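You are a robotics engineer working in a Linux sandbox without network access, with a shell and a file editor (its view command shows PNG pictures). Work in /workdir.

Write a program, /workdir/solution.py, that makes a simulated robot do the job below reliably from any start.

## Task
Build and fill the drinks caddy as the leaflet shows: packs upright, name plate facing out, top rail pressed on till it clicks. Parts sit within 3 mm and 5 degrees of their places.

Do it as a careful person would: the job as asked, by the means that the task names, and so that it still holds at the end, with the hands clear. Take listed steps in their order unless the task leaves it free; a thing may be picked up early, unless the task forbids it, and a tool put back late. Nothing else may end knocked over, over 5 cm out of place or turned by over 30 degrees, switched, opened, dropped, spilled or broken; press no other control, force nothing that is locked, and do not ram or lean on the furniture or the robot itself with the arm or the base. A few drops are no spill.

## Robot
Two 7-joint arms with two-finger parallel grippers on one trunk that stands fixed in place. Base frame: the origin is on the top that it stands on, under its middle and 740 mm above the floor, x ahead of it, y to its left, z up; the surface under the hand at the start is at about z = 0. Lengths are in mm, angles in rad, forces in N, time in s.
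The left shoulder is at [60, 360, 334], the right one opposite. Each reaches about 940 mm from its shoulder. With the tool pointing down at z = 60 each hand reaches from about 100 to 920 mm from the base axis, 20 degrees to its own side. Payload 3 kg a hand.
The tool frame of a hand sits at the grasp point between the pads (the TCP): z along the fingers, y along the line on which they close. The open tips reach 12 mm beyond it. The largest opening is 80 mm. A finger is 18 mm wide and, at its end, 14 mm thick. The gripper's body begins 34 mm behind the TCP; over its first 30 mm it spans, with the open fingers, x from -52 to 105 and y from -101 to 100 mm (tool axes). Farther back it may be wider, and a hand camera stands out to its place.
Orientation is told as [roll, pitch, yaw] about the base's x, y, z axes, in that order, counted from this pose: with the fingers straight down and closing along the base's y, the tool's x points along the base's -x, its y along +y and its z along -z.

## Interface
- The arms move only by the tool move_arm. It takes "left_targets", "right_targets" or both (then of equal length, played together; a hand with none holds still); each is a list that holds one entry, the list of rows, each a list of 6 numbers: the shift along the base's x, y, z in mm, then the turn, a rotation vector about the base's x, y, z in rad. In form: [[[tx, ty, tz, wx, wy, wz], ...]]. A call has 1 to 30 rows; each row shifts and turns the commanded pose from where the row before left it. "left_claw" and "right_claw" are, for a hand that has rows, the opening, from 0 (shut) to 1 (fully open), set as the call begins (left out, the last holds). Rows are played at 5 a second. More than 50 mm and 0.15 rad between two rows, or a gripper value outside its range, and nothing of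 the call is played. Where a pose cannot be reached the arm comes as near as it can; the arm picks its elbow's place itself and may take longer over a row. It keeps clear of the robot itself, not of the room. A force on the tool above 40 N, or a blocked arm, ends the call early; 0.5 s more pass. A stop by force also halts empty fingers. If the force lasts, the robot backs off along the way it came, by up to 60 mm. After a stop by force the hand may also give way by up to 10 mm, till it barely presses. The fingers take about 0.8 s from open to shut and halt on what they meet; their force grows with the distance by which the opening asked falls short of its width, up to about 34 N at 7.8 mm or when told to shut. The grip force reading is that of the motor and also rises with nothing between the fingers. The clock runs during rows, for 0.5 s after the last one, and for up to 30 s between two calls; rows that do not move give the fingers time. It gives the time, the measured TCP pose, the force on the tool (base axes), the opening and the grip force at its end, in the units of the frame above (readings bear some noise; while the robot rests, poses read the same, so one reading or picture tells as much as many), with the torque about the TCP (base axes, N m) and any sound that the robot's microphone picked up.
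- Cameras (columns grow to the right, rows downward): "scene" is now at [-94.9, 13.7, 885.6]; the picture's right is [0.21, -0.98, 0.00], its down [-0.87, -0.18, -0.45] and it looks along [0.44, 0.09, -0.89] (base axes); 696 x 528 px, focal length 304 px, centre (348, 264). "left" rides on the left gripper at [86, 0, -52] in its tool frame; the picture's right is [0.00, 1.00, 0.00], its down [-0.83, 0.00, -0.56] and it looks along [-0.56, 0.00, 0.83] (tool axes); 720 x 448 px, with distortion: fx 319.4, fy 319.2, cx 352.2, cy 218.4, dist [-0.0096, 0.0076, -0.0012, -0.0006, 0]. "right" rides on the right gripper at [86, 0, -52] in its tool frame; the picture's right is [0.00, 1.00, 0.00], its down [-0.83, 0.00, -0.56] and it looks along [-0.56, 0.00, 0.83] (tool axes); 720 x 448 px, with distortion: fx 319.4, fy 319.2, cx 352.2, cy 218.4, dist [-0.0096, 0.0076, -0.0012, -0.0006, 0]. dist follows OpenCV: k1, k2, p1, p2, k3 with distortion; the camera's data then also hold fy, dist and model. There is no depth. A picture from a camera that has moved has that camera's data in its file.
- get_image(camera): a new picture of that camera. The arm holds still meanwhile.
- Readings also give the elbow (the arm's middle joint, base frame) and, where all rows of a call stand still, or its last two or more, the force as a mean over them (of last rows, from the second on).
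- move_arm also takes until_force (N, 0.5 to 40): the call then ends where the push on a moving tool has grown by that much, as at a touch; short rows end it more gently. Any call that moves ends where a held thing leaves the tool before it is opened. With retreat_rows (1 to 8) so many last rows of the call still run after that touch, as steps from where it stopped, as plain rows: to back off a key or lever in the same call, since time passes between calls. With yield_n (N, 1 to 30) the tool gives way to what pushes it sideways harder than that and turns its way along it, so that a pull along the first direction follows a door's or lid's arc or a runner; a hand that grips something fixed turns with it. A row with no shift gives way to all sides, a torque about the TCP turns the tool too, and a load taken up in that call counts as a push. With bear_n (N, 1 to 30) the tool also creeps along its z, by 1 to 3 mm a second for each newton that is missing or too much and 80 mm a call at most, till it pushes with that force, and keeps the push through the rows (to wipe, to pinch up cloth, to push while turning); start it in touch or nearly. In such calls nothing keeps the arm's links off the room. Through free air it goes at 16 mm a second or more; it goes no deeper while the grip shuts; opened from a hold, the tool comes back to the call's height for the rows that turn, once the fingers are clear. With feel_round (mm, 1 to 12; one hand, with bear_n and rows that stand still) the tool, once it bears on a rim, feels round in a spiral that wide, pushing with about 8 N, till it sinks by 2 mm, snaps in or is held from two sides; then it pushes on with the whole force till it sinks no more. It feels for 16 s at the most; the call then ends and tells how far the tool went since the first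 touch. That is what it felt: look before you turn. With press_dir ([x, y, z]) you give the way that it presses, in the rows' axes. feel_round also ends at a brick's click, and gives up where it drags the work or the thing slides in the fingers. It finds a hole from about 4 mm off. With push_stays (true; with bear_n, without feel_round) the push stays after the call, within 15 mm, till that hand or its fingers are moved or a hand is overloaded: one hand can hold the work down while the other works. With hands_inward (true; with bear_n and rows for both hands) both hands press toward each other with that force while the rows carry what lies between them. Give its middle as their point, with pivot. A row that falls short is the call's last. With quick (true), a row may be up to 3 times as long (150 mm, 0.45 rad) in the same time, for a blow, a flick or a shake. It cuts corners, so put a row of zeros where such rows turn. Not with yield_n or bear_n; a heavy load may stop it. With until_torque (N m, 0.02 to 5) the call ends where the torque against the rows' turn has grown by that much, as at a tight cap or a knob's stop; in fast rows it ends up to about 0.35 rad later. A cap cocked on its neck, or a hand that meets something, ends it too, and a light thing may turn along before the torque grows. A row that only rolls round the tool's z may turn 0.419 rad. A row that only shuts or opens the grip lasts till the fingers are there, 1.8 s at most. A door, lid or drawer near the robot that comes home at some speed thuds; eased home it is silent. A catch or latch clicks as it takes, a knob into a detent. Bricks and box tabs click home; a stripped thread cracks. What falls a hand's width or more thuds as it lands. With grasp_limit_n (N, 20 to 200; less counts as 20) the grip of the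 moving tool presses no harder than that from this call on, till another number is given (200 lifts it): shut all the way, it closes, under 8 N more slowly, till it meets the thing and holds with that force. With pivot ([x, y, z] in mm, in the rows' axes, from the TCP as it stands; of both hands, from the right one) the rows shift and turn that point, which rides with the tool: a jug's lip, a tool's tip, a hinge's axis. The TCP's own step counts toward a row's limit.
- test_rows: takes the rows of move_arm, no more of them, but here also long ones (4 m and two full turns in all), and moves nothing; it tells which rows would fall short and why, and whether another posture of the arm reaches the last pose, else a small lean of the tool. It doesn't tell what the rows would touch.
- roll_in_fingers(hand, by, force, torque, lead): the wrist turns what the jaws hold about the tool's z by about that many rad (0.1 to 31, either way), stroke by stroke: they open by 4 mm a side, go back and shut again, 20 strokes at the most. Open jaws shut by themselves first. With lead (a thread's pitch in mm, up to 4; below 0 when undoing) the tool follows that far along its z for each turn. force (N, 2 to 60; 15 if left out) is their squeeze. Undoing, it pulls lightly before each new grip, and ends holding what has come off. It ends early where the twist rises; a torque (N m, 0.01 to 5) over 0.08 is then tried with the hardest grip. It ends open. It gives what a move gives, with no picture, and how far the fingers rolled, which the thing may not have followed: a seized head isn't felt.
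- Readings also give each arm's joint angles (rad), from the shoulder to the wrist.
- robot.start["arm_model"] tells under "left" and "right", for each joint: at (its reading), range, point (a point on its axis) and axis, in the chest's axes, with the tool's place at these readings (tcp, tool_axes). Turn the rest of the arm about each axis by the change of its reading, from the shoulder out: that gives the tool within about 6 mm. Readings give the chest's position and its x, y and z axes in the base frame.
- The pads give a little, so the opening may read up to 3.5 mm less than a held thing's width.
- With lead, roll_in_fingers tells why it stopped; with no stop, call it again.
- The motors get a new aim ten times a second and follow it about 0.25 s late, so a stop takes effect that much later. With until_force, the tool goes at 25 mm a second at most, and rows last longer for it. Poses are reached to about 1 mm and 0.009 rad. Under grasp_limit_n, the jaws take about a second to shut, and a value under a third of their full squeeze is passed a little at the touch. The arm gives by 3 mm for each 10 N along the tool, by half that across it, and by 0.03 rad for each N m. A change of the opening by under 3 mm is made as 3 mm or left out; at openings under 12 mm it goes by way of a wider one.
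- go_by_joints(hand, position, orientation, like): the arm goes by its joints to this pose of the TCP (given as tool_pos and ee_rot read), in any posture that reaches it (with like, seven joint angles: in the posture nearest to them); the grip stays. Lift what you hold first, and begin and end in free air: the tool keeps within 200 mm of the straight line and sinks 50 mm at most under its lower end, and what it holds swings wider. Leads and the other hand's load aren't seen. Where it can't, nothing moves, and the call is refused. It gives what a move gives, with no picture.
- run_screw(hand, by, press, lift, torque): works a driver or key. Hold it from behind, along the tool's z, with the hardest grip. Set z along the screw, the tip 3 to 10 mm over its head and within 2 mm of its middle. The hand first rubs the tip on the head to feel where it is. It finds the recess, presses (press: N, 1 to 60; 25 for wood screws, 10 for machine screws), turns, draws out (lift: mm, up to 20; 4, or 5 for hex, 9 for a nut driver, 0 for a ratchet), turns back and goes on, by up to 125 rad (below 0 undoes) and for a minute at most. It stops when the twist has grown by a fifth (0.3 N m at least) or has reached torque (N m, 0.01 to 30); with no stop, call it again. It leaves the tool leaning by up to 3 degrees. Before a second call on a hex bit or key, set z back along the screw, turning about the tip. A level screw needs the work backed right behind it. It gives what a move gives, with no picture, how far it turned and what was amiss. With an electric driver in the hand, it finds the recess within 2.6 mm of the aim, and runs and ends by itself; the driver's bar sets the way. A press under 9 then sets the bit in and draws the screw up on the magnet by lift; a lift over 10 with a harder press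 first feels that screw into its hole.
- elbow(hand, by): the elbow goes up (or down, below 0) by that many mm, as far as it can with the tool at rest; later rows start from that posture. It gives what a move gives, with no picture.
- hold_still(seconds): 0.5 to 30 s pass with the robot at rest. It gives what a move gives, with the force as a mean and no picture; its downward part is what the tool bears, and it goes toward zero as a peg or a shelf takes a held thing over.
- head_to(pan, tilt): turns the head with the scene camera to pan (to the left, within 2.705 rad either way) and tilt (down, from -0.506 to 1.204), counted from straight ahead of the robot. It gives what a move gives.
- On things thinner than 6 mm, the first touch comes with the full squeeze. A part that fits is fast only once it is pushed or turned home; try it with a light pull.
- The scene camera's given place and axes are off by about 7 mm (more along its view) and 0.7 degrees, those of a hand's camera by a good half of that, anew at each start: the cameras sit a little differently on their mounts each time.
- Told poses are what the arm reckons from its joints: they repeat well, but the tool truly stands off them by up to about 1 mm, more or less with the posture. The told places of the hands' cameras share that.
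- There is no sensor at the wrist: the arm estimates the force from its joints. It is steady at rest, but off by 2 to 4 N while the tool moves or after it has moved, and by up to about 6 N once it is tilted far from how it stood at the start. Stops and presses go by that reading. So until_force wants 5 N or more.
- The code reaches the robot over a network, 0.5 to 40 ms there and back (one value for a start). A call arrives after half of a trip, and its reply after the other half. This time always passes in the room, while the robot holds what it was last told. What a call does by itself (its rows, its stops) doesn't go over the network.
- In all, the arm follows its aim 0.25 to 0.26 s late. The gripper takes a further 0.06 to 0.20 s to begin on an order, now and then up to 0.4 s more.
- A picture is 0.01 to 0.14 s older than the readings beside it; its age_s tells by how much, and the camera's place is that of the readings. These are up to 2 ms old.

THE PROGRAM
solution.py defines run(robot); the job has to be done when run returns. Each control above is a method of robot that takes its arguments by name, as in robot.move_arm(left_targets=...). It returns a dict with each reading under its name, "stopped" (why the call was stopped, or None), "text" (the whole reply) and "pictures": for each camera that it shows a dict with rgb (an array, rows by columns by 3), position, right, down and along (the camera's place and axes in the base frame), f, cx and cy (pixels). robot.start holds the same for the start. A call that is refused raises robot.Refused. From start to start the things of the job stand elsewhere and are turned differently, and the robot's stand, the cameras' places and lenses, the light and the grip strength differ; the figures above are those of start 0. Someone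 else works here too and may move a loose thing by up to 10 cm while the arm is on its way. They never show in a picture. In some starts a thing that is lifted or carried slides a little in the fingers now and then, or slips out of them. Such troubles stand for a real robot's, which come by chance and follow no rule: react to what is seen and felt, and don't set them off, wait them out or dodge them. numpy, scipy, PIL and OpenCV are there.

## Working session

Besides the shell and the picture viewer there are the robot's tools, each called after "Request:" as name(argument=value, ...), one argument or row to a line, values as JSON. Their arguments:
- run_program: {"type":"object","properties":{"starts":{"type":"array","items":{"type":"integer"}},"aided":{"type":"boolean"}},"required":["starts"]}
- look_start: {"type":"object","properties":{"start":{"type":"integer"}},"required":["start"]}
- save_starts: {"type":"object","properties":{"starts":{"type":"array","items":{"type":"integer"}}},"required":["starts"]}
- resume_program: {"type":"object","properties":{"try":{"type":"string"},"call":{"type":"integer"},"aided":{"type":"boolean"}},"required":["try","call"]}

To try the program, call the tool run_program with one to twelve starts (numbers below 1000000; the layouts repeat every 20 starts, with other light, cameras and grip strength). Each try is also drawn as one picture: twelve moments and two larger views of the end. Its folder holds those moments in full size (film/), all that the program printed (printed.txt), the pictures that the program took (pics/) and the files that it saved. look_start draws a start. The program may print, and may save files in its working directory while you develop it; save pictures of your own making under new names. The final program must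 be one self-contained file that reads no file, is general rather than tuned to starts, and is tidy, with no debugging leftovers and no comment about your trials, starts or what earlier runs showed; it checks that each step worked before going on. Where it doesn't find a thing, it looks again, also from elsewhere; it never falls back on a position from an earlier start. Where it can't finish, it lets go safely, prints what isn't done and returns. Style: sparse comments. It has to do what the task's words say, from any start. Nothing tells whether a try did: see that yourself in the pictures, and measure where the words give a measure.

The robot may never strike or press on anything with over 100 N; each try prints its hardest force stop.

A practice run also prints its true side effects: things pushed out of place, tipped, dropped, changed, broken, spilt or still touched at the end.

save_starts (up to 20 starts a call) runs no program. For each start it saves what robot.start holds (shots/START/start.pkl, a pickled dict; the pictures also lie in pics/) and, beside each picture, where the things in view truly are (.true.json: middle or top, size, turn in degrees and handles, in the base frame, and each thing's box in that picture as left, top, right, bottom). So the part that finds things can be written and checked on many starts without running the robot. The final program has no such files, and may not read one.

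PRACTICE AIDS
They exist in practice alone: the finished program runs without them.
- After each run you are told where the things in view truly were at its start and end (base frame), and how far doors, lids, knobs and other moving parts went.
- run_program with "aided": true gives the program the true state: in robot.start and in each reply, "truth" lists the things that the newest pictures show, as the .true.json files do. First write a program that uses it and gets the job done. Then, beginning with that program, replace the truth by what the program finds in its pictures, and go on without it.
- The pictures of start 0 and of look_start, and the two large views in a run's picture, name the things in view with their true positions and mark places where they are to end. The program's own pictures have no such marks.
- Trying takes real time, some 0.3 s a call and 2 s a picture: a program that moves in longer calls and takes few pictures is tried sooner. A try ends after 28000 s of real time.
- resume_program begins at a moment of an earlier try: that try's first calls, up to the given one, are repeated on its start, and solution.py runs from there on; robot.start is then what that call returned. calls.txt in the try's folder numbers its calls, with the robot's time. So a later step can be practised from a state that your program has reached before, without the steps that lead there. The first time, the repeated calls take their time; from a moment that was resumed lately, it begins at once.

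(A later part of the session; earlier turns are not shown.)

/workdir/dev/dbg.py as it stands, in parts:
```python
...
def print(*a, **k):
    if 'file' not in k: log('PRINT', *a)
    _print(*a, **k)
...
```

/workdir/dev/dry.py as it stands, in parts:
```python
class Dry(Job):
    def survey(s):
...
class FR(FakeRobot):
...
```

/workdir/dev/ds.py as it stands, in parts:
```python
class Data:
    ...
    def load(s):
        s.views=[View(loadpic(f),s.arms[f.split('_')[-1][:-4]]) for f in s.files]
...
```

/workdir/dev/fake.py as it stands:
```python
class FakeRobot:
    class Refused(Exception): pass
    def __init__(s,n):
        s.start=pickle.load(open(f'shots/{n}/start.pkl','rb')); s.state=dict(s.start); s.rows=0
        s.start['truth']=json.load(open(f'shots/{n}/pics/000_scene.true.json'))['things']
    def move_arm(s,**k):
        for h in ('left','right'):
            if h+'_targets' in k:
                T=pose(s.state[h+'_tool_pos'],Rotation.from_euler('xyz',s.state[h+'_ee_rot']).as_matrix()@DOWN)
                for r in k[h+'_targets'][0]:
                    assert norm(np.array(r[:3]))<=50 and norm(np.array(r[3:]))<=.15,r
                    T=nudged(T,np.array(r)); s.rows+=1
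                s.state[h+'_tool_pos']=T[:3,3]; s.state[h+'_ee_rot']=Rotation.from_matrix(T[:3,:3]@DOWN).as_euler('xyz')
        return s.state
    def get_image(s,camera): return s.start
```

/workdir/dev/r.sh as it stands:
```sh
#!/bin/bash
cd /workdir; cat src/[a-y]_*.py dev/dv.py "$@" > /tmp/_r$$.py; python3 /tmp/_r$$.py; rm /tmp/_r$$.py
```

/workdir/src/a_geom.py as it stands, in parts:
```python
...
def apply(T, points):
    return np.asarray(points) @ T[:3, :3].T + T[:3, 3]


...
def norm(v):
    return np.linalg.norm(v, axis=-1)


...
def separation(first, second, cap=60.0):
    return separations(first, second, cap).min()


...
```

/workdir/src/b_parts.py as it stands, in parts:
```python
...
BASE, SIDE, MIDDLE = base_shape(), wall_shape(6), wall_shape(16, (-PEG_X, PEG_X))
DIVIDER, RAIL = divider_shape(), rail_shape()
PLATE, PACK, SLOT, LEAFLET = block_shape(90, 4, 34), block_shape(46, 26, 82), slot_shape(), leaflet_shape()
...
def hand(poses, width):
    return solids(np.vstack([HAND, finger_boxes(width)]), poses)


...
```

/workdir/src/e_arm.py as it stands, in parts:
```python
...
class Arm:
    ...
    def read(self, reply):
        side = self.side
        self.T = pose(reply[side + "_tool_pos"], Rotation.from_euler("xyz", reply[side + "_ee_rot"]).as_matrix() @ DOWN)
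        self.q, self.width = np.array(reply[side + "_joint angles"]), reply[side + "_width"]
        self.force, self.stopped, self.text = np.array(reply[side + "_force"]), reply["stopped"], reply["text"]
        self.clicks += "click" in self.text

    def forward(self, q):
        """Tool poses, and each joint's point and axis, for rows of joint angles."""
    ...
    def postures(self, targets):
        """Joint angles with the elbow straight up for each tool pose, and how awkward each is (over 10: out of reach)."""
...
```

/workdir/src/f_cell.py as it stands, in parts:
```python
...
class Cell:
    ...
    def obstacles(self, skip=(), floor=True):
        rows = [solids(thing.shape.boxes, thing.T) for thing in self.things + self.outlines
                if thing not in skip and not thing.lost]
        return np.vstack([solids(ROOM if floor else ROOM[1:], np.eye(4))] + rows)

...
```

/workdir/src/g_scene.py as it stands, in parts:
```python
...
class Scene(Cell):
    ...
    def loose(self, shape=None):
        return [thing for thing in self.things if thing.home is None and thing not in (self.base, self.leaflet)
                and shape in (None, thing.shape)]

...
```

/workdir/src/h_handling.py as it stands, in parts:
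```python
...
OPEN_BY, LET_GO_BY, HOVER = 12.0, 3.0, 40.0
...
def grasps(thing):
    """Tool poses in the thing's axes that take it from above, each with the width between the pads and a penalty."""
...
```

View /workdir/v/a.png

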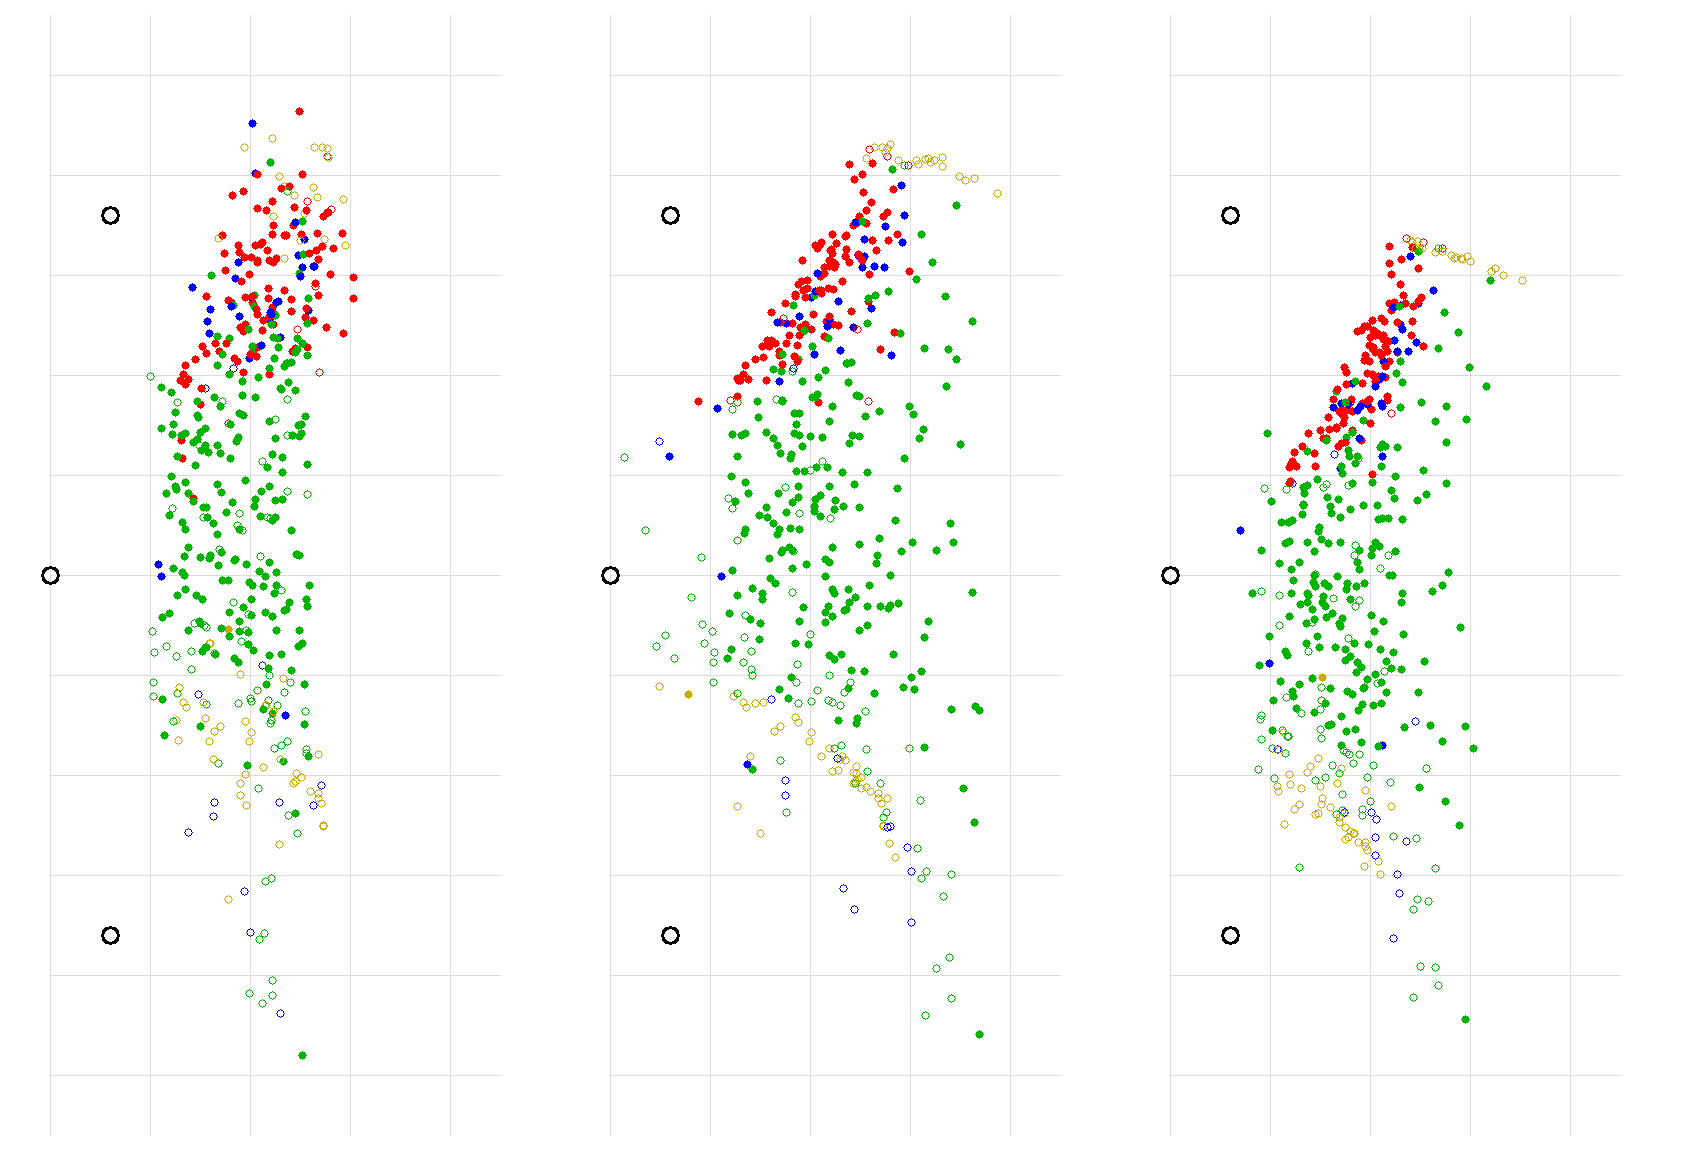

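```bash
cd /workdir && cat > /tmp/t.py <<'EOF'
import re,collections
S=pickle.load(open('/tmp/S.pkl','rb'))
class FRb: start=pickle.load(open('shots/0/start.pkl','rb'))
A={s:Arm(FRb,s) for s in('left','right')}
print(collections.Counter(s['why'] for s in S))
print('IK no, robot yes')
n=0
for s in S:
    if s['why']=='ok' and s['c'][29]>10 and n<14: n+=1; print(s['side'][0],s['path'][29][:3,3].round(),s['q'][29], norm(s['pts'][29,5]-A[s['side']].shoulder).round())
print('joint end')
for s in [s for s in S if 'joint' in s['why']][:14]: k=s['k']; print(s['side'][0],s['why'][:12],s['path'][k][:3,3].round(),s['q'][k],norm(s['pts'][k,5]-A[s['side']].shoulder).round(),s['short'])
def feats(s,k):
    T=s['path'][k]; o=A['left' if s['side']=='right' else 'right']; _,p,ax=o.forward(np.array([s['oq']])); p,ax=p[0],ax[0]
    mine={'w':apply(T,(0,0,-210)),'w2':apply(T,(0,0,-140)),'w3':apply(T,(0,0,-280)),'j5':s['pts'][k,5],'cam':apply(T,(86,0,-60)),'h+':apply(T,(0,80,-70)),'h-':apply(T,(0,-80,-70)),'h':apply(T,(0,0,-70))}
    def seg(x,a,b): t=np.clip((x-a)@(b-a)/((b-a)@(b-a)),0,1); return norm(x-a-t*(b-a))
    th={'col':(p[0]*(1,1,0),p[0]),'sh':(p[0]-60*ax[1],p[0]+60*ax[1]),'mast':(np.zeros(3),np.array([0,0,900.])),'own':(A[s['side']].shoulder*(1,1,0),A[s['side']].shoulder)}
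    F={(a,b):seg(x,*ab) for a,x in mine.items() for b,ab in th.items()}
    F['fore','mast']=min(seg(s['pts'][k,3]*(1-t)+s['pts'][k,5]*t,*th['mast']) for t in np.linspace(0,1,9))
    return F
OK=[feats(s,k) for s in S for k in range(max(0,min(s['k'],30)-3),min(s['k'],30)) if s['c'][k]<10]
lo={key:min(f[key] for f in OK) for key in OK[0]}
print({k:round(v) for k,v in lo.items()})
for why in('other','body'):
    B=[(s,feats(s,s['k'])) for s in S if why in s['why'] and s['c'][s['k']]<10]
    m=np.array([min(f[k]-lo[k] for k in lo) for s,f in B]); print(why,np.percentile(m,[10,25,50,75,90,100]).round())
    for s,f in sorted(B,key=lambda b:-min(b[1][k]-lo[k] for k in lo))[:12]:
        k=min(lo,key=lambda k:f[k]-lo[k]); print('  ',s['side'][0],k,round(f[k]-lo[k]),s['path'][s['k']][:3,3].round(),s['q'][s['k']],s['short'],s['k'])
EOF
dev/r.sh /tmp/t.py
```

```text
Counter({'ok': 266, 'the arm would meet the other arm': 111, "the arm would meet the robot's body": 43, 'joint 4 at its end (1 is at the shoulder)': 21, 'the arm is stretched': 19, 'joint 2, 4 at its end (1 is at the shoulder)': 16, 'joint 4, 7 at its end (1 is at the shoulder)': 2, 'joint 4, 6 at its end (1 is at the shoulder)': 1, 'joint 5 at its end (1 is at the shoulder)': 1})
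IK no, robot yes
r [ 128. -119.   78.] [ 1.297 -0.131  0.     3.168  0.     0.104 -0.541] 170.0
r [190.  61.  50.] [ 1.272  0.317  0.     2.573 -0.     0.252  2.166] 361.0
r [117. -71.  69.] [ 1.339  0.02   0.     2.926 -1.055  0.346 -3.75 ] 249.0
r [ 220. -101.  176.] [ 1.019 -0.465  0.     3.008  0.     0.598  1.573] 222.0
r [225. 156. 120.] [ 1.313  0.341  0.     2.215 -0.495  0.669  2.048] 464.0
r [210.  18. 145.] [ 1.312 -0.029  0.     2.693 -1.144  0.642  2.306] 323.0
r [ 209. -214.   84.] [ 0.735 -0.234  0.     3.137  0.376  0.51   0.297] 180.0
r [199. -40.  90.] [ 1.3    0.054  0.     2.78  -1.258  0.629 -3.676] 296.0
r [126. -82.  75.] [ 1.259 -0.024  0.     2.963 -1.247  0.297 -3.843] 237.0
r [154. -50.  75.] [ 1.215  0.043  0.     2.869 -1.162  0.308 -3.926] 267.0
r [221.  56. 142.] [1.202 0.057 0.    2.58  0.    0.505 2.26 ] 359.0
r [ 208. -115.  188.] [ 1.027 -0.59   0.     3.053  0.     0.678  1.448] 207.0
r [ 223. -406.   55.] [-0.157  0.015  0.     3.026 -0.308  0.695 -0.054] 216.0
r [ 210. -365.   75.] [ 0.14  -0.142  0.     3.108 -0.323  0.764 -0.098] 189.0
joint end
r joint 4 at i [ 243. -209.   75.] [ 0.69  -0.14   0.     3.204  0.001  0.077 -0.838] 158.0 12.0
r joint 4 at i [ 190. -221.   69.] [ 0.821 -0.186  0.     3.181 -0.131  0.415 -0.06 ] 166.0 7.0
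r joint 4 at i [ 272. -229.  134.] [ 0.555 -0.505  0.     3.195  0.     0.451  0.022] 161.0 13.0
r joint 4, 6 a [178. -54.  66.] [ 1.225  0.089  0.     2.836 -2.231  0.444 -3.447] 278.0 9.0
r joint 2, 4 a [ 197. -231.  124.] [ 0.687 -0.542  0.     3.196  0.162  0.773  0.258] 161.0 12.0
r joint 4, 7 a [ 234. -103.  164.] [ 0.981 -0.436  0.     3.068 -1.337  0.409  2.08 ] 202.0 12.0
r joint 5 at i [160. -68.  59.] [ 1.111  0.549  0.     3.094 -0.182 -1.069 -3.317] 194.0 9.0
r joint 4 at i [ 260. -216.  112.] [ 0.623 -0.375  0.     3.202  0.     0.315  0.701] 159.0 14.0
r joint 2, 4 a [ 137. -133.  179.] [ 1.245 -0.796  0.     3.198  0.     0.739  1.176] 160.0 12.0
r joint 2, 4 a [ 196. -200.  162.] [ 0.75  -0.729  0.     3.186  0.244  0.871  0.726] 164.0 6.0
l joint 2, 4 a [214. 192. 176.] [ 0.972 -0.737  0.     3.155 -0.324  0.872 -0.825] 174.0 3.0
l joint 2, 4 a [247. 199. 157.] [ 0.712 -0.646  0.     3.193  0.     0.594  0.83 ] 162.0 7.0
l joint 2, 4 a [269. 218. 137.] [ 0.596 -0.51   0.     3.184  0.     0.467 -1.244] 165.0 7.0
l joint 4 at i [191. 100. 193.] [ 1.118 -0.692  0.     3.173 -0.31   0.457  0.798] 168.0 8.0
{('w', 'col'): 156, ('w', 'sh'): 123, ('w', 'mast'): 111, ('w', 'own'): 173, ('w2', 'col'): 153, ('w2', 'sh'): 121, ('w2', 'mast'): 122, ('w2', 'own'): 207, ('w3', 'col'): 145, ('w3', 'sh'): 108, ('w3', 'mast'): 79, ('w3', 'own'): 141, ('j5', 'col'): 171, ('j5', 'sh'): 151, ('j5', 'mast'): 84, ('j5', 'own'): 209, ('cam', 'col'): 76, ('cam', 'sh'): 88, ('cam', 'mast'): 43, ('cam', 'own'): 151, ('h+', 'col'): 95, ('h+', 'sh'): 96, ('h+', 'mast'): 36, ('h+', 'own'): 208, ('h-', 'col'): 89, ('h-', 'sh'): 113, ('h-', 'mast'): 55, ('h-', 'own'): 185, ('h', 'col'): 146, ('h', 'sh'): 140, ('h', 'mast'): 115, ('h', 'own'): 224, ('fore', 'mast'): 81}
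other [-11.  -6.   3.  12.  23.  41.]
   r ('h-', 'col') 41 [234. 285.  51.] [ 1.271  0.747  0.     2.052 -0.178 -0.242 -3.051] 8.0 28
   r ('j5', 'sh') 39 [267. 342. 109.] [1.254 0.778 0.    1.533 0.309 0.727 1.897] 11.0 23
   r ('j5', 'sh') 38 [242. 263.  87.] [ 1.287  0.637  0.     1.82  -0.     0.685  1.501] 4.0 28
   l ('j5', 'sh') 35 [ 267. -324.  140.] [1.278 0.728 0.    1.497 0.    0.916 1.895] 8.0 15
   l ('j5', 'sh') 31 [ 292. -341.  198.] [ 1.3    0.754  0.     1.295 -0.244  1.128  1.853] 20.0 21
   r ('j5', 'sh') 31 [277. 362. 182.] [ 1.278  0.815  0.     1.229 -0.     1.098  1.12 ] 10.0 23
   l ('cam', 'col') 28 [ 219. -258.  162.] [1.319 0.475 0.    1.868 0.    0.799 1.968] 8.0 29
   r ('j5', 'sh') 27 [194. 202.  71.] [1.326 0.605 0.    1.88  0.056 0.925 0.148] 5.0 26
   r ('j5', 'sh') 26 [203. 272.  76.] [1.299 0.693 0.    1.735 0.356 0.827 1.06 ] 15.0 26
   r ('j5', 'sh') 26 [227. 317. 159.] [1.315 0.546 0.    1.861 0.777 0.461 1.746] 12.0 24
   r ('w', 'sh') 24 [263. 254. 197.] [ 1.314  0.479  0.     1.755 -0.33   0.998  1.941] 13.0 27
   r ('j5', 'sh') 21 [235. 340. 155.] [1.282 0.75  0.    1.413 0.246 1.027 1.394] 6.0 20
body [-9. -0. 15. 22. 32. 38.]
   r ('j5', 'sh') 38 [264. 308.  61.] [ 1.274  0.817  0.     1.568 -0.     0.757  1.646] 3.0 27
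   l ('cam', 'col') 36 [ 181. -269.   54.] [1.293 0.697 0.    1.84  0.913 0.723 1.021] 11.0 27
   l ('h-', 'col') 34 [ 211. -229.   82.] [1.266 0.782 0.    1.522 0.185 1.311 0.297] 6.0 24
   r ('h+', 'col') 31 [251. 299.  91.] [ 1.29   0.659  0.     1.858  0.101  0.377 -0.18 ] 7.0 24
   l ('j5', 'sh') 28 [ 228. -274.   97.] [1.311 0.633 0.    1.794 0.    0.715 1.518] 11.0 21
   l ('j5', 'sh') 24 [ 254. -335.   98.] [1.298 0.819 0.    1.453 0.    0.869 1.458] 5.0 23
   r ('j5', 'sh') 22 [252. 308.  97.] [ 1.29   0.74   0.     1.602 -0.     0.8   -0.178] 9.0 19
   l ('j5', 'col') 22 [ 205. -402.   95.] [1.307 0.935 0.    1.323 0.752 0.794 1.469] 8.0 27
   r ('h', 'col') 21 [188. 313.  98.] [1.264 0.971 0.    1.166 0.431 1.428 0.718] 12.0 28
   r ('h+', 'col') 19 [221. 261. 101.] [ 1.316  0.543  0.     2.021 -0.081  0.37   0.28 ] 15.0 20
   l ('h', 'col') 18 [ 160. -266.   85.] [1.305 0.681 0.    1.739 0.602 0.965 0.96 ] 7.0 24
   r ('h', 'col') 17 [185. 297. 158.] [1.281 0.805 0.    1.29  0.354 1.447 0.627] 16.0 25
```

```bash
cd /workdir && cat > /tmp/t.py <<'EOF'
exec(open('dev/dry.py').read().split('Arm.look=')[0])
for n in (2,5,6,18,0,1,3,12,14):
    r=FR(n); j=Dry(r); j.n=n; j.alt=0; j.flip=1; j.survey()
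    for th in sorted(j.loose(SIDE),key=lambda t:t.T[0,3])+j.loose(MIDDLE)+[d for d in j.loose(DIVIDER) if d.T[1,3]<-170]+j.loose(PLATE):
        arm=j.arms['left' if th.T[1,3]>0 else 'right']
        G,w,p=(np.array(c) for c in zip(*grasps(th))); picks=th.T@G
        obs=j.obstacles(j.loose(PACK)+[d for d in j.loose(DIVIDER) if d.T[1,3]>-170 and th.shape is DIVIDER])
        free=np.array([separation(hand(T,x+OPEN_BY),obs,8) for T,x in zip(picks,w)])
        q,c=arm.postures(picks); q2,c2=arm.postures(picks+np.outer((0,0,40,0),(0,0,0,1)))
        ok=(free>2)&(q[:,6]>-3.5)&(q[:,6]<1.95); m=np.maximum(q[:,3],q2[:,3]); m[~ok]=9; t=np.arccos(-picks[:,2,2].clip(-1,1))
        print(n,th.name,th.T[:2,3],' '.join('t%.1f:%.2f(%d)'%(a,m[t<a+.03].min(),G[t<a+.03][m[t<a+.03].argmin()][0,3]) for a in (0,.2,.38,.6,.8)))
EOF
dev/r.sh dev/fake.py /tmp/t.py
```

```text
2 long side [231. 393.] t0.0:3.33(-84) t0.2:3.24(-84) t0.4:3.15(-84) t0.6:3.03(-84) t0.8:3.03(-84)
2 long side [296. 396.] t0.0:3.15(-84) t0.2:3.07(-84) t0.4:2.99(-84) t0.6:2.89(-84) t0.8:2.89(-84)
2 middle wall [366. 400.] t0.0:2.93(-104) t0.2:2.86(-104) t0.4:2.78(-104) t0.6:2.68(-104) t0.8:2.59(-104)
2 divider [ 225. -295.] t0.0:3.38(23) t0.2:3.29(23) t0.4:3.20(23) t0.6:3.08(23) t0.8:2.97(23)
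2 divider [ 271. -294.] t0.0:3.24(23) t0.2:3.16(23) t0.4:3.08(23) t0.6:2.98(23) t0.8:2.88(23)
2 name plate [ 317. -294.] t0.0:3.11(-20) t0.2:3.03(-20) t0.4:2.96(-20) t0.6:2.96(-20) t0.8:2.96(-20)
5 long side [228. 383.] t0.0:3.36(-84) t0.2:3.28(-84) t0.4:3.18(-84) t0.6:3.06(-84) t0.8:3.06(-84)
5 long side [292. 387.] t0.0:3.18(-84) t0.2:3.10(-84) t0.4:3.02(-84) t0.6:2.92(-84) t0.8:2.92(-84)
5 middle wall [362. 392.] t0.0:2.96(-104) t0.2:2.89(-104) t0.4:2.81(-104) t0.6:2.72(-104) t0.8:2.62(-104)
5 divider [ 217. -298.] t0.0:3.40(23) t0.2:3.31(23) t0.4:3.22(23) t0.6:3.09(23) t0.8:2.98(23)
5 divider [ 263. -300.] t0.0:3.27(23) t0.2:3.19(23) t0.4:3.10(23) t0.6:3.00(23) t0.8:2.89(23)
5 name plate [ 309. -303.] t0.0:3.14(-20) t0.2:3.05(-20) t0.4:2.98(-20) t0.6:2.98(-20) t0.8:2.98(-20)
6 long side [229. 412.] t0.0:3.29(-84) t0.2:3.19(-84) t0.4:3.09(-84) t0.6:2.97(-84) t0.8:2.97(-84)
6 long side [294. 412.] t0.0:3.12(-84) t0.2:3.04(-84) t0.4:2.95(-84) t0.6:2.84(-84) t0.8:2.84(-84)
6 middle wall [364. 412.] t0.0:2.90(-104) t0.2:2.82(-104) t0.4:2.74(-104) t0.6:2.64(-104) t0.8:2.54(-104)
6 divider [ 226. -295.] t0.0:3.37(23) t0.2:3.29(23) t0.4:3.20(23) t0.6:3.08(23) t0.8:2.97(23)
6 divider [ 272. -295.] t0.0:3.24(23) t0.2:3.16(23) t0.4:3.08(23) t0.6:2.98(23) t0.8:2.88(23)
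6 name plate [ 318. -295.] t0.0:3.10(-20) t0.2:3.02(-20) t0.4:2.95(-20) t0.6:2.95(-20) t0.8:2.95(-20)
18 long side [231. 388.] t0.0:3.34(-84) t0.2:3.26(-84) t0.4:3.16(-84) t0.6:3.04(-84) t0.8:3.04(-84)
18 long side [296. 392.] t0.0:3.16(-84) t0.2:3.08(-84) t0.4:3.01(-84) t0.6:2.90(-84) t0.8:2.90(-84)
18 middle wall [366. 396.] t0.0:2.94(-104) t0.2:2.87(-104) t0.4:2.79(-104) t0.6:2.70(-104) t0.8:2.60(-104)
18 divider [ 226. -295.] t0.0:3.37(23) t0.2:3.29(23) t0.4:3.20(23) t0.6:3.08(23) t0.8:2.97(23)
18 divider [ 272. -295.] t0.0:3.24(23) t0.2:3.16(23) t0.4:3.08(23) t0.6:2.98(23) t0.8:2.88(23)
18 name plate [ 318. -295.] t0.0:3.11(-20) t0.2:3.02(-20) t0.4:2.96(-20) t0.6:2.96(-20) t0.8:2.96(-20)
0 long side [228. 467.] t0.0:3.18(-84) t0.2:3.08(-84) t0.4:2.97(-84) t0.6:2.84(-84) t0.8:2.84(-84)
0 long side [293. 470.] t0.0:3.03(-84) t0.2:2.94(-84) t0.4:2.85(-84) t0.6:2.73(-84) t0.8:2.73(-84)
0 middle wall [363. 474.] t0.0:2.82(-104) t0.2:2.73(-104) t0.4:2.65(-104) t0.6:2.53(-104) t0.8:2.42(-104)
0 divider [ 226. -195.] t0.0:3.18(23) t0.2:3.07(23) t0.4:2.97(23) t0.6:2.84(23) t0.8:2.71(23)
0 divider [ 272. -195.] t0.0:3.08(23) t0.2:2.98(23) t0.4:2.88(23) t0.6:2.76(23) t0.8:2.64(23)
0 name plate [ 318. -195.] t0.0:2.97(-20) t0.2:2.88(-20) t0.4:2.79(-20) t0.6:2.79(-20) t0.8:2.79(-20)
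1 long side [232. 502.] t0.0:3.08(-84) t0.2:2.98(-84) t0.4:2.87(-84) t0.6:2.73(-84) t0.8:2.73(-84)
1 long side [297. 503.] t0.0:2.95(-84) t0.2:2.85(-84) t0.4:2.75(-84) t0.6:2.62(-84) t0.8:2.62(-84)
1 middle wall [367. 504.] t0.0:2.75(-104) t0.2:2.65(-104) t0.4:2.56(-104) t0.6:2.43(-104) t0.8:2.31(-104)
1 divider [ 226. -195.] t0.0:3.18(23) t0.2:3.07(23) t0.4:2.97(23) t0.6:2.84(23) t0.8:2.71(23)
1 divider [ 272. -195.] t0.0:3.08(23) t0.2:2.98(23) t0.4:2.88(23) t0.6:2.76(23) t0.8:2.64(23)
1 name plate [ 318. -195.] t0.0:2.97(-20) t0.2:2.88(-20) t0.4:2.79(-20) t0.6:2.79(-20) t0.8:2.79(-20)
3 long side [224. 488.] t0.0:3.14(-84) t0.2:3.04(-84) t0.4:2.93(-84) t0.6:2.80(-84) t0.8:2.80(-84)
3 long side [289. 494.] t0.0:3.00(-84) t0.2:2.90(-84) t0.4:2.81(-84) t0.6:2.69(-84) t0.8:2.69(-84)
3 middle wall [359. 501.] t0.0:2.79(-104) t0.2:2.70(-104) t0.4:2.61(-104) t0.6:2.49(-104) t0.8:2.37(-104)
3 divider [ 226. -195.] t0.0:3.18(23) t0.2:3.07(23) t0.4:2.97(23) t0.6:2.84(23) t0.8:2.71(23)
3 divider [ 272. -195.] t0.0:3.08(23) t0.2:2.98(23) t0.4:2.88(23) t0.6:2.76(23) t0.8:2.64(23)
3 name plate [ 318. -195.] t0.0:2.97(-20) t0.2:2.88(-20) t0.4:2.79(-20) t0.6:2.79(-20) t0.8:2.79(-20)
12 long side [225. 508.] t0.0:3.06(-84) t0.2:2.95(-84) t0.4:2.84(-84) t0.6:2.69(-84) t0.8:2.69(-84)
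12 long side [289. 502.] t0.0:2.95(-84) t0.2:2.84(-84) t0.4:2.74(-84) t0.6:2.60(-84) t0.8:2.60(-84)
12 middle wall [359. 495.] t0.0:2.75(-104) t0.2:2.65(-104) t0.4:2.55(-104) t0.6:2.42(-104) t0.8:2.29(-104)
12 divider [ 226. -195.] t0.0:3.18(23) t0.2:3.07(23) t0.4:2.97(23) t0.6:2.84(23) t0.8:2.71(23)
12 divider [ 272. -195.] t0.0:3.08(23) t0.2:2.98(23) t0.4:2.88(23) t0.6:2.76(23) t0.8:2.64(23)
12 name plate [ 318. -195.] t0.0:2.97(-20) t0.2:2.88(-20) t0.4:2.79(-20) t0.6:2.79(-20) t0.8:2.79(-20)
14 long side [238. 485.] t0.0:3.11(-84) t0.2:3.00(-84) t0.4:2.90(-84) t0.6:2.76(-84) t0.8:2.76(-84)
14 long side [303. 485.] t0.0:2.97(-84) t0.2:2.87(-84) t0.4:2.78(-84) t0.6:2.65(-84) t0.8:2.65(-84)
14 middle wall [373. 485.] t0.0:2.76(-104) t0.2:2.67(-104) t0.4:2.58(-104) t0.6:2.46(-104) t0.8:2.34(-104)
14 divider [ 226. -195.] t0.0:3.18(23) t0.2:3.07(23) t0.4:2.97(23) t0.6:2.84(23) t0.8:2.71(23)
14 divider [ 272. -195.] t0.0:3.08(23) t0.2:2.98(23) t0.4:2.88(23) t0.6:2.76(23) t0.8:2.64(23)
14 name plate [ 318. -195.] t0.0:2.97(-20) t0.2:2.88(-20) t0.4:2.79(-20) t0.6:2.79(-20) t0.8:2.79(-20)
```

```bash
cd /workdir && sed -n '/=== INSTALL name/,$p' runs/009_start30/log.txt | cut -c1-220 | head -58; grep -v move_arm runs/009_start42/log.txt | sed -n '/=== INSTALL name/,$p'| cut -c1-220 | head -32
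```

```text
[45 83s r162] === INSTALL name plate
[46 102s r182]     move_arm r 13 {'right_claw': 1.0} p [374.6, -172.2, 198.0] F [-0.7, 2.2, -1.1] w 80.1 gf 0.1  
[47 102s r184] spot name plate pic 22 True sup 0.87 [ 316.3 -195.7   10.9    0.1   -0.    89.9] moved [-0.01 -0.29 -0.    0.   -0.02 -0.09] truth name plate [318.0, -195.0, 27.0] d=[-1.7 -0.7  0.9] yaw -90.0 tilt 0
[47 102s r187] TAKE cocoa right [ 378.5 -161.5   10.2   -0.2    0.1   90.2] grasp [  0.    0.   74.  180.  -11.5 180. ] goal [ 560.6 -370.3    0.     0.     0.     0. ]
[48 108s r192]     move_arm r 17 {'right_claw': 0.47} p [377.6, -162.1, 123.4] F [1.8, 1.6, 1.3] w 37.8 gf 0.0  
[49 108s r194] spot cocoa pic 23 True sup 0.77 [ 378.4 -160.7    9.5   -0.1    0.2   90.4] moved [-0.05  0.77 -0.74 -0.12  0.02  0.25] truth cocoa drink pack [380.0, -161.0, 51.0] d=[-1.7  0.4 -0.5] yaw -90.0 tilt 0
[50 110s r196]     move_arm r 5 {'until_force': 10} p [377.6, -161.4, 82.9] F [-0.5, 1.1, 4.0] w 37.8 gf 0.1  
[51 111s r198]     move_arm r 1 {'right_claw': 0.0} p [377.6, -161.4, 83.1] F [-0.5, 0.8, 3.9] w 25.2 gf 39.8  
[52 112s r201]     move_arm r 4 {} p [377.2, -160.9, 122.9] F [-2.6, 1.2, -1.6] w 25.2 gf 39.3  
[52 112s r201] taken True
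[53 118s r213]     move_arm r 19 {} p [560.0, -370.7, 98.0] F [-0.4, 0.2, 2.5] w 25.2 gf 39.5  
[54 118s r214] grasp cocoa pic 24 True sup 0.77 change in tool [-0.34 -0.75 -0.03 -0.07  0.35 -0.3 ] at [ 560.2 -371.5   23.5   -0.1    0.5    0.5] truth cocoa drink pack [560.0, -371.0, 66.0] d=[ 0.6 -0.4 -1.5] yaw -180
[55 121s r219]     move_arm r 11 {'until_force': 7} p [559.2, -369.1, 73.3] F [0.2, -0.4, 2.3] w 25.2 gf 40.2 STOP in row 11 (right hand): touch 
[55 121s r219] let go cocoa on base [-229.   592.    -0.9   -0.3   -0.2  176.8]
[56 122s r221]     move_arm r 1 {'right_claw': 0.57} p [558.1, -369.6, 73.4] F [0.3, 0.5, 0.8] w 46.2 gf 0.0  
[57 123s r223]     move_arm r 4 {} p [558.6, -370.0, 113.1] F [1.0, -0.6, -0.3] w 46.2 gf 0.1  
[58 123s r224] spot cocoa pic 25 True sup 0.89 [ 559.2 -370.5   -0.9   -0.     0.1   -0.5] moved [-1.08 -0.17 -0.88 -0.02  0.11 -0.48] truth cocoa drink pack [560.0, -369.0, 41.0] d=[-0.7 -1.5 -0.9] yaw 179.0 tilt 0
[58 123s r224] TAKE name plate right [ 316.3 -195.7   10.9    0.1   -0.    89.9] grasp [ 20.    0.   27.  180.  -11.5 180. ] goal [ 295.2  268.8   10.1    0.     0.  -176.8]
[59 127s r228]     move_arm r 17 {'right_claw': 0.2} p [314.8, -176.2, 77.8] F [-0.9, -0.2, 1.1] w 16.1 gf 0.0  
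[60 127s r230] spot name plate pic 26 True sup 0.87 [ 316.6 -195.5   10.8    0.1    0.    90. ] moved [ 0.25  0.2  -0.05 -0.   -0.    0.09] truth name plate [318.0, -195.0, 27.0] d=[-1.4 -0.5  0.8] yaw -90.0 tilt 0
[61 129s r232]     move_arm r 5 {'until_force': 10} p [315.5, -176.5, 37.9] F [-1.5, -0.7, 1.4] w 16.1 gf 0.1  
[62 130s r235]     move_arm r 1 {'right_claw': 0.0} p [315.6, -176.5, 37.9] F [-1.0, 0.0, 1.5] w 3.5 gf 40.0  
[63 132s r240]     move_arm r 4 {} p [315.2, -175.8, 77.5] F [0.5, 0.1, -0.8] w 3.5 gf 40.0  
[63 132s r240] taken True
[64 137s r252]     move_arm r 18 {} p [274.3, 266.6, 166.7] F [0.4, 0.1, -0.8] w 3.5 gf 39.8  
[65 137s r254] grasp name plate pic 27 True sup 0.77 change in tool [-0.08 -1.17 -0.02 -0.01  0.03  0.07] at [ 291.   266.5  139.5   -0.1    0.  -177.1] truth name plate [293.0, 267.0, 156.0] d=[-2.  -0.5  0.5] yaw 3.0 t
[65 137s r254] spot base pic 27 True sup 0.81 [ 297.8  207.6   -0.4    0.     0.  -176.7] moved [-0.82 -0.25 -0.44  0.    0.01  0.07] truth caddy base [300.0, 208.0, 9.0] d=[-2.2 -0.4 -0.4] yaw -177.0 tilt 0
[66 143s r266]     move_arm r 25 {'until_force': 10} p [274.0, 264.9, 53.7] F [-2.8, -0.8, 0.2] w 3.5 gf 40.6  
[67 143s r268] grasp name plate pic 28 True sup 0.75 change in tool [-0.01 -0.07 -0.03  0.01  0.03 -0.02] at [ 290.5  265.    26.6   -0.1   -0.  -176.6] truth name plate [293.0, 266.0, 43.0] d=[-2.4 -1.   0.6] yaw 3.0 ti
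[67 143s r268] spot base pic 28 True sup 0.81 [ 298.1  207.6   -0.2    0.     0.  -176.8] moved [ 0.36 -0.08  0.13  0.    0.   -0.06] truth caddy base [300.0, 208.0, 9.0] d=[-1.9 -0.4 -0.2] yaw -177.0 tilt 0
[68 145s r272]     move_arm r 6 {'until_force': 10} p [275.3, 264.7, 57.3] F [-2.2, 0.1, -0.1] w 3.5 gf 40.3  
[68 145s r272] align from [ 0.41  1.44 -0.82 -0.18  0.13  0.07]
[69 146s r275]     move_arm r 4 {} p [275.3, 266.5, 57.1] F [-1.1, 1.3, 0.6] w 3.5 gf 40.3  
[70 147s r279]     move_arm r 4 {} p [275.4, 265.7, 56.7] F [-1.9, -0.6, -0.6] w 3.5 gf 40.3  
[71 149s r282]     move_arm r 4 {} p [275.6, 266.0, 57.0] F [-0.9, -0.1, -1.0] w 3.5 gf 40.4  
[71 149s r282] align to [ 0.11  0.14 -0.52 -0.18  0.13  0.07]
[72 151s r288]     move_arm r 10 {'until_force': 7} p [275.7, 267.6, 45.4] F [-1.2, 2.4, 2.0] w 3.5 gf 39.7 STOP in row 10 (right hand): touch 
[72 151s r288] crept to [  2.4 -62.5  16.5  -0.2  -6.7  -0. ]
[73 155s r295]     move_arm r 14 {'until_force': 14} p [278.1, 267.8, 38.0] F [-1.5, 0.1, 9.8] w 3.5 gf 40.2  
[73 155s r295] crept to [ -3.3 -62.6  11.2  -0.2   0.   -0. ]
[73 155s r295] let go name plate on base [ -3.3 -62.6  11.2  -0.2   0.   -0. ]
[74 156s r298]     move_arm r 1 {'right_claw': 0.12} p [278.4, 267.7, 37.9] F [-1.6, -0.8, 2.1] w 10.5 gf 0.2  
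[75 157s r300]     move_arm r 4 {} p [278.0, 266.5, 73.1] F [-1.9, 1.1, -1.0] w 10.5 gf 0.1  
[76 157s r302] spot base pic 29 True sup 0.82 [ 297.3  207.8   -0.3    0.     0.  -176.8] moved [-0.8   0.27 -0.11  0.    0.   -0.05] truth caddy base [300.0, 208.0, 9.0] d=[-2.7 -0.2 -0.3] yaw -177.0 tilt 0
[76 157s r302] CHECKED name plate False truth name plate [297.0, 269.0, 27.0] d=[-1.6 -0.7  4.4] yaw 3.0 tilt 0
[76 157s r302] PRINT name plate: it does not sit in its place
[76 157s r302] PRINT name plate: neither of its faces can be seen
[76 157s r302] PRINT name plate: neither of its faces can be seen
[76 157s r302] PRINT name plate: neither of its faces can be seen
[76 157s r302] PRINT name plate: neither of its faces can be seen
[76 157s r302] PRINT name plate: neither of its faces can be seen
[76 157s r302] PRINT Not finished: the name plate would not go in
[77 164s r310]     move_arm r 30 {} p [358.7, -652.0, 290.3] F [-0.2, 1.3, -0.3] w 10.5 gf 0.0  
[78 165s r312]     move_arm r 1 {} p [358.8, -651.9, 290.3] F [-0.2, 1.2, -0.2] w 10.5 gf 0.1  
[78 165s r312] END
[45 85s r159] === INSTALL name plate
[47 103s r176] spot name plate pic 22 True sup 0.90 [ 314.9 -295.    10.7    0.2   -0.    90.3] moved [-0.37 -0.24 -0.15 -0.    0.06  0.15] truth name plate [317.0, -294.0, 27.0] d=[-2.  -1.   0.7] yaw -90.0 tilt 0
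[47 103s r179] TAKE berry left [ 377.5 -332.1   10.2   -0.1    0.    90.9] grasp [  0.    0.   74.  180.   11.5  -0. ] goal [ 559.  -248.5    0.     0.     0.   135. ]
[50 120s r200] spot berry pic 23 True sup 0.86 [ 380.8 -333.2   10.    -0.1   -0.1   90.3] moved [ 3.29 -1.06 -0.21  0.11 -0.02 -0.55] truth berry drink pack [379.0, -332.0, 51.0] d=[ 1.7 -1.2 -0. ] yaw -90.0 tilt 0
[53 124s r208] taken True
[55 128s r218] grasp berry pic 24 True sup 0.72 change in tool [ 0.26  0.41 -0.16  0.01  0.    0.16] at [ 559.8 -247.6   25.    -0.3    0.2  134.6] truth berry drink pack [557.0, -247.0, 65.0] d=[ 2.5 -0.6  1. ] yaw -45.
[56 131s r224] let go berry on base [ 345.8 -290.4    0.1   -0.3    0.1  140.2]
[59 133s r228] spot berry pic 25 True sup 0.93 [ 560.  -248.3   -0.2    0.     0.   134.8] moved [-0.19  0.28 -0.17 -0.02  0.   -0.24] truth berry drink pack [558.0, -248.0, 41.0] d=[ 2.  -0.3 -0.2] yaw -45.0 tilt 0
[59 133s r230] TAKE cocoa right [ 377.  -260.4   10.2    0.     0.1   90.8] grasp [  0.    0.   74.  180.  -21.8 180. ] goal [ 360.7 -634.4    0.     0.     0.   -45. ]
[63 149s r252] spot cocoa pic 26 True sup 0.73 [ 377.2 -258.8    9.     0.     0.1   89.9] moved [ 0.17  1.52 -1.17 -0.08 -0.02 -0.88] truth cocoa drink pack [379.0, -260.0, 51.0] d=[-1.8  1.3 -1. ] yaw -90.0 tilt 0
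[66 154s r261] taken True
[68 160s r278] grasp cocoa pic 27 True sup 0.78 change in tool [-0.45 -1.13  0.06  0.07  0.29  0.2 ] at [ 360.5 -636.8   24.4    0.2    0.2  -45.2] truth cocoa drink pack [360.0, -635.0, 67.0] d=[ 0.5 -1.9 -1.6] yaw 135.
[69 163s r285] let go cocoa on base [ 185.3 -694.2   -1.7    0.3    0.2  -39.5]
[72 165s r290] spot cocoa pic 28 True sup 0.91 [ 360.3 -636.    -0.7   -0.     0.1  -44.8] moved [-0.56 -1.34 -0.65  0.06  0.09  0.16] truth cocoa drink pack [361.0, -634.0, 41.0] d=[-0.6 -2.1 -0.7] yaw 135.0 tilt 0
[72 165s r290] TAKE name plate left [ 314.9 -295.    10.7    0.2   -0.    90.3] grasp [ 20.    0.   27.  180.  -21.8  -0. ] goal [238.5  13.7  10.4  -0.    0.   -5.6]
[75 174s r304] spot name plate pic 29 True sup 0.80 [ 317.8 -294.1   10.8    0.2   -0.    90.3] moved [ 2.9   0.9   0.17  0.01 -0.01  0.08] truth name plate [317.0, -294.0, 27.0] d=[ 0.9 -0.1  0.8] yaw -90.0 tilt 0
[78 179s r312] taken True
[80 183s r323] grasp name plate pic 30 True sup 0.66 change in tool [ 0.    0.44  0.02  0.   -0.08  0.07] at [238.8  13.4 140.2   0.3  -0.1  -6. ] truth name plate [239.0, 13.0, 156.0] d=[-0.2  0.3  1.2] yaw 174.0 tilt 0
[80 183s r323] spot base pic 30 True sup 0.82 [245.7  74.8  -0.2   0.    0.   -5.3] moved [ 1.15  0.41 -0.52  0.02 -0.03  0.29] truth caddy base [246.0, 75.0, 9.0] d=[-0.3 -0.2 -0.2] yaw -6.0 tilt 0
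[82 189s r336] grasp name plate pic 31 True sup 0.69 change in tool [-0.01  0.02 -0.    0.01 -0.05  0.05] at [241.5  13.5  27.4   0.4  -0.1  -6. ] truth name plate [241.0, 14.0, 44.0] d=[ 0.5 -0.6  0.4] yaw 174.0 tilt 0
[82 189s r336] spot base pic 31 True sup 0.85 [245.9  74.8  -0.3   0.    0.   -5.3] moved [ 0.23  0.02 -0.14  0.    0.    0.04] truth caddy base [246.0, 75.0, 9.0] d=[-0.1 -0.2 -0.3] yaw -6.0 tilt 0
[83 191s r340] align from [-1.06  1.31 -0.2   0.18 -0.02  0.29]
[88 197s r351] align to [-0.16 -0.29 -0.6   0.18 -0.01  0.18]
[89 200s r355] crept to [ -3.  -60.6  16.7  -0.2   7.   -0.2]
[90 203s r363] crept to [  1.3 -61.3  10.9  -0.2   0.   -0.5]
[90 203s r363] let go name plate on base [  1.3 -61.3  10.9  -0.2   0.   -0.5]
[93 206s r369] spot base pic 32 True sup 0.62 [244.9  75.1  -0.4   0.    0.   -5.2] moved [-0.98  0.28 -0.08  0.    0.    0.05] truth caddy base [246.0, 75.0, 9.0] d=[-1.1  0.1 -0.4] yaw -5.0 tilt 0
[93 206s r369] CHECKED name plate True truth name plate [241.0, 14.0, 27.0] d=[-1.7  0.3 -0.4] yaw 174.0 tilt 0
[93 206s r369] === INSTALL long side
[93 206s r370] TAKE long side right [230.6 392.8   9.9  -0.   -0.   92.8] grasp [-28.    0.   49.  180.   11.5 180. ] goal [241.2  34.3   9.6   0.    0.  174.8]
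[96 221s r387] PRINT long side: the right hand fell short
[96 221s r387] TAKE long side right [230.6 392.8   9.9  -0.   -0.   92.8] grasp [-28.    0.   49.  180.   11.5 180. ] goal [241.2  34.3   9.6   0.    0.  174.8]
```

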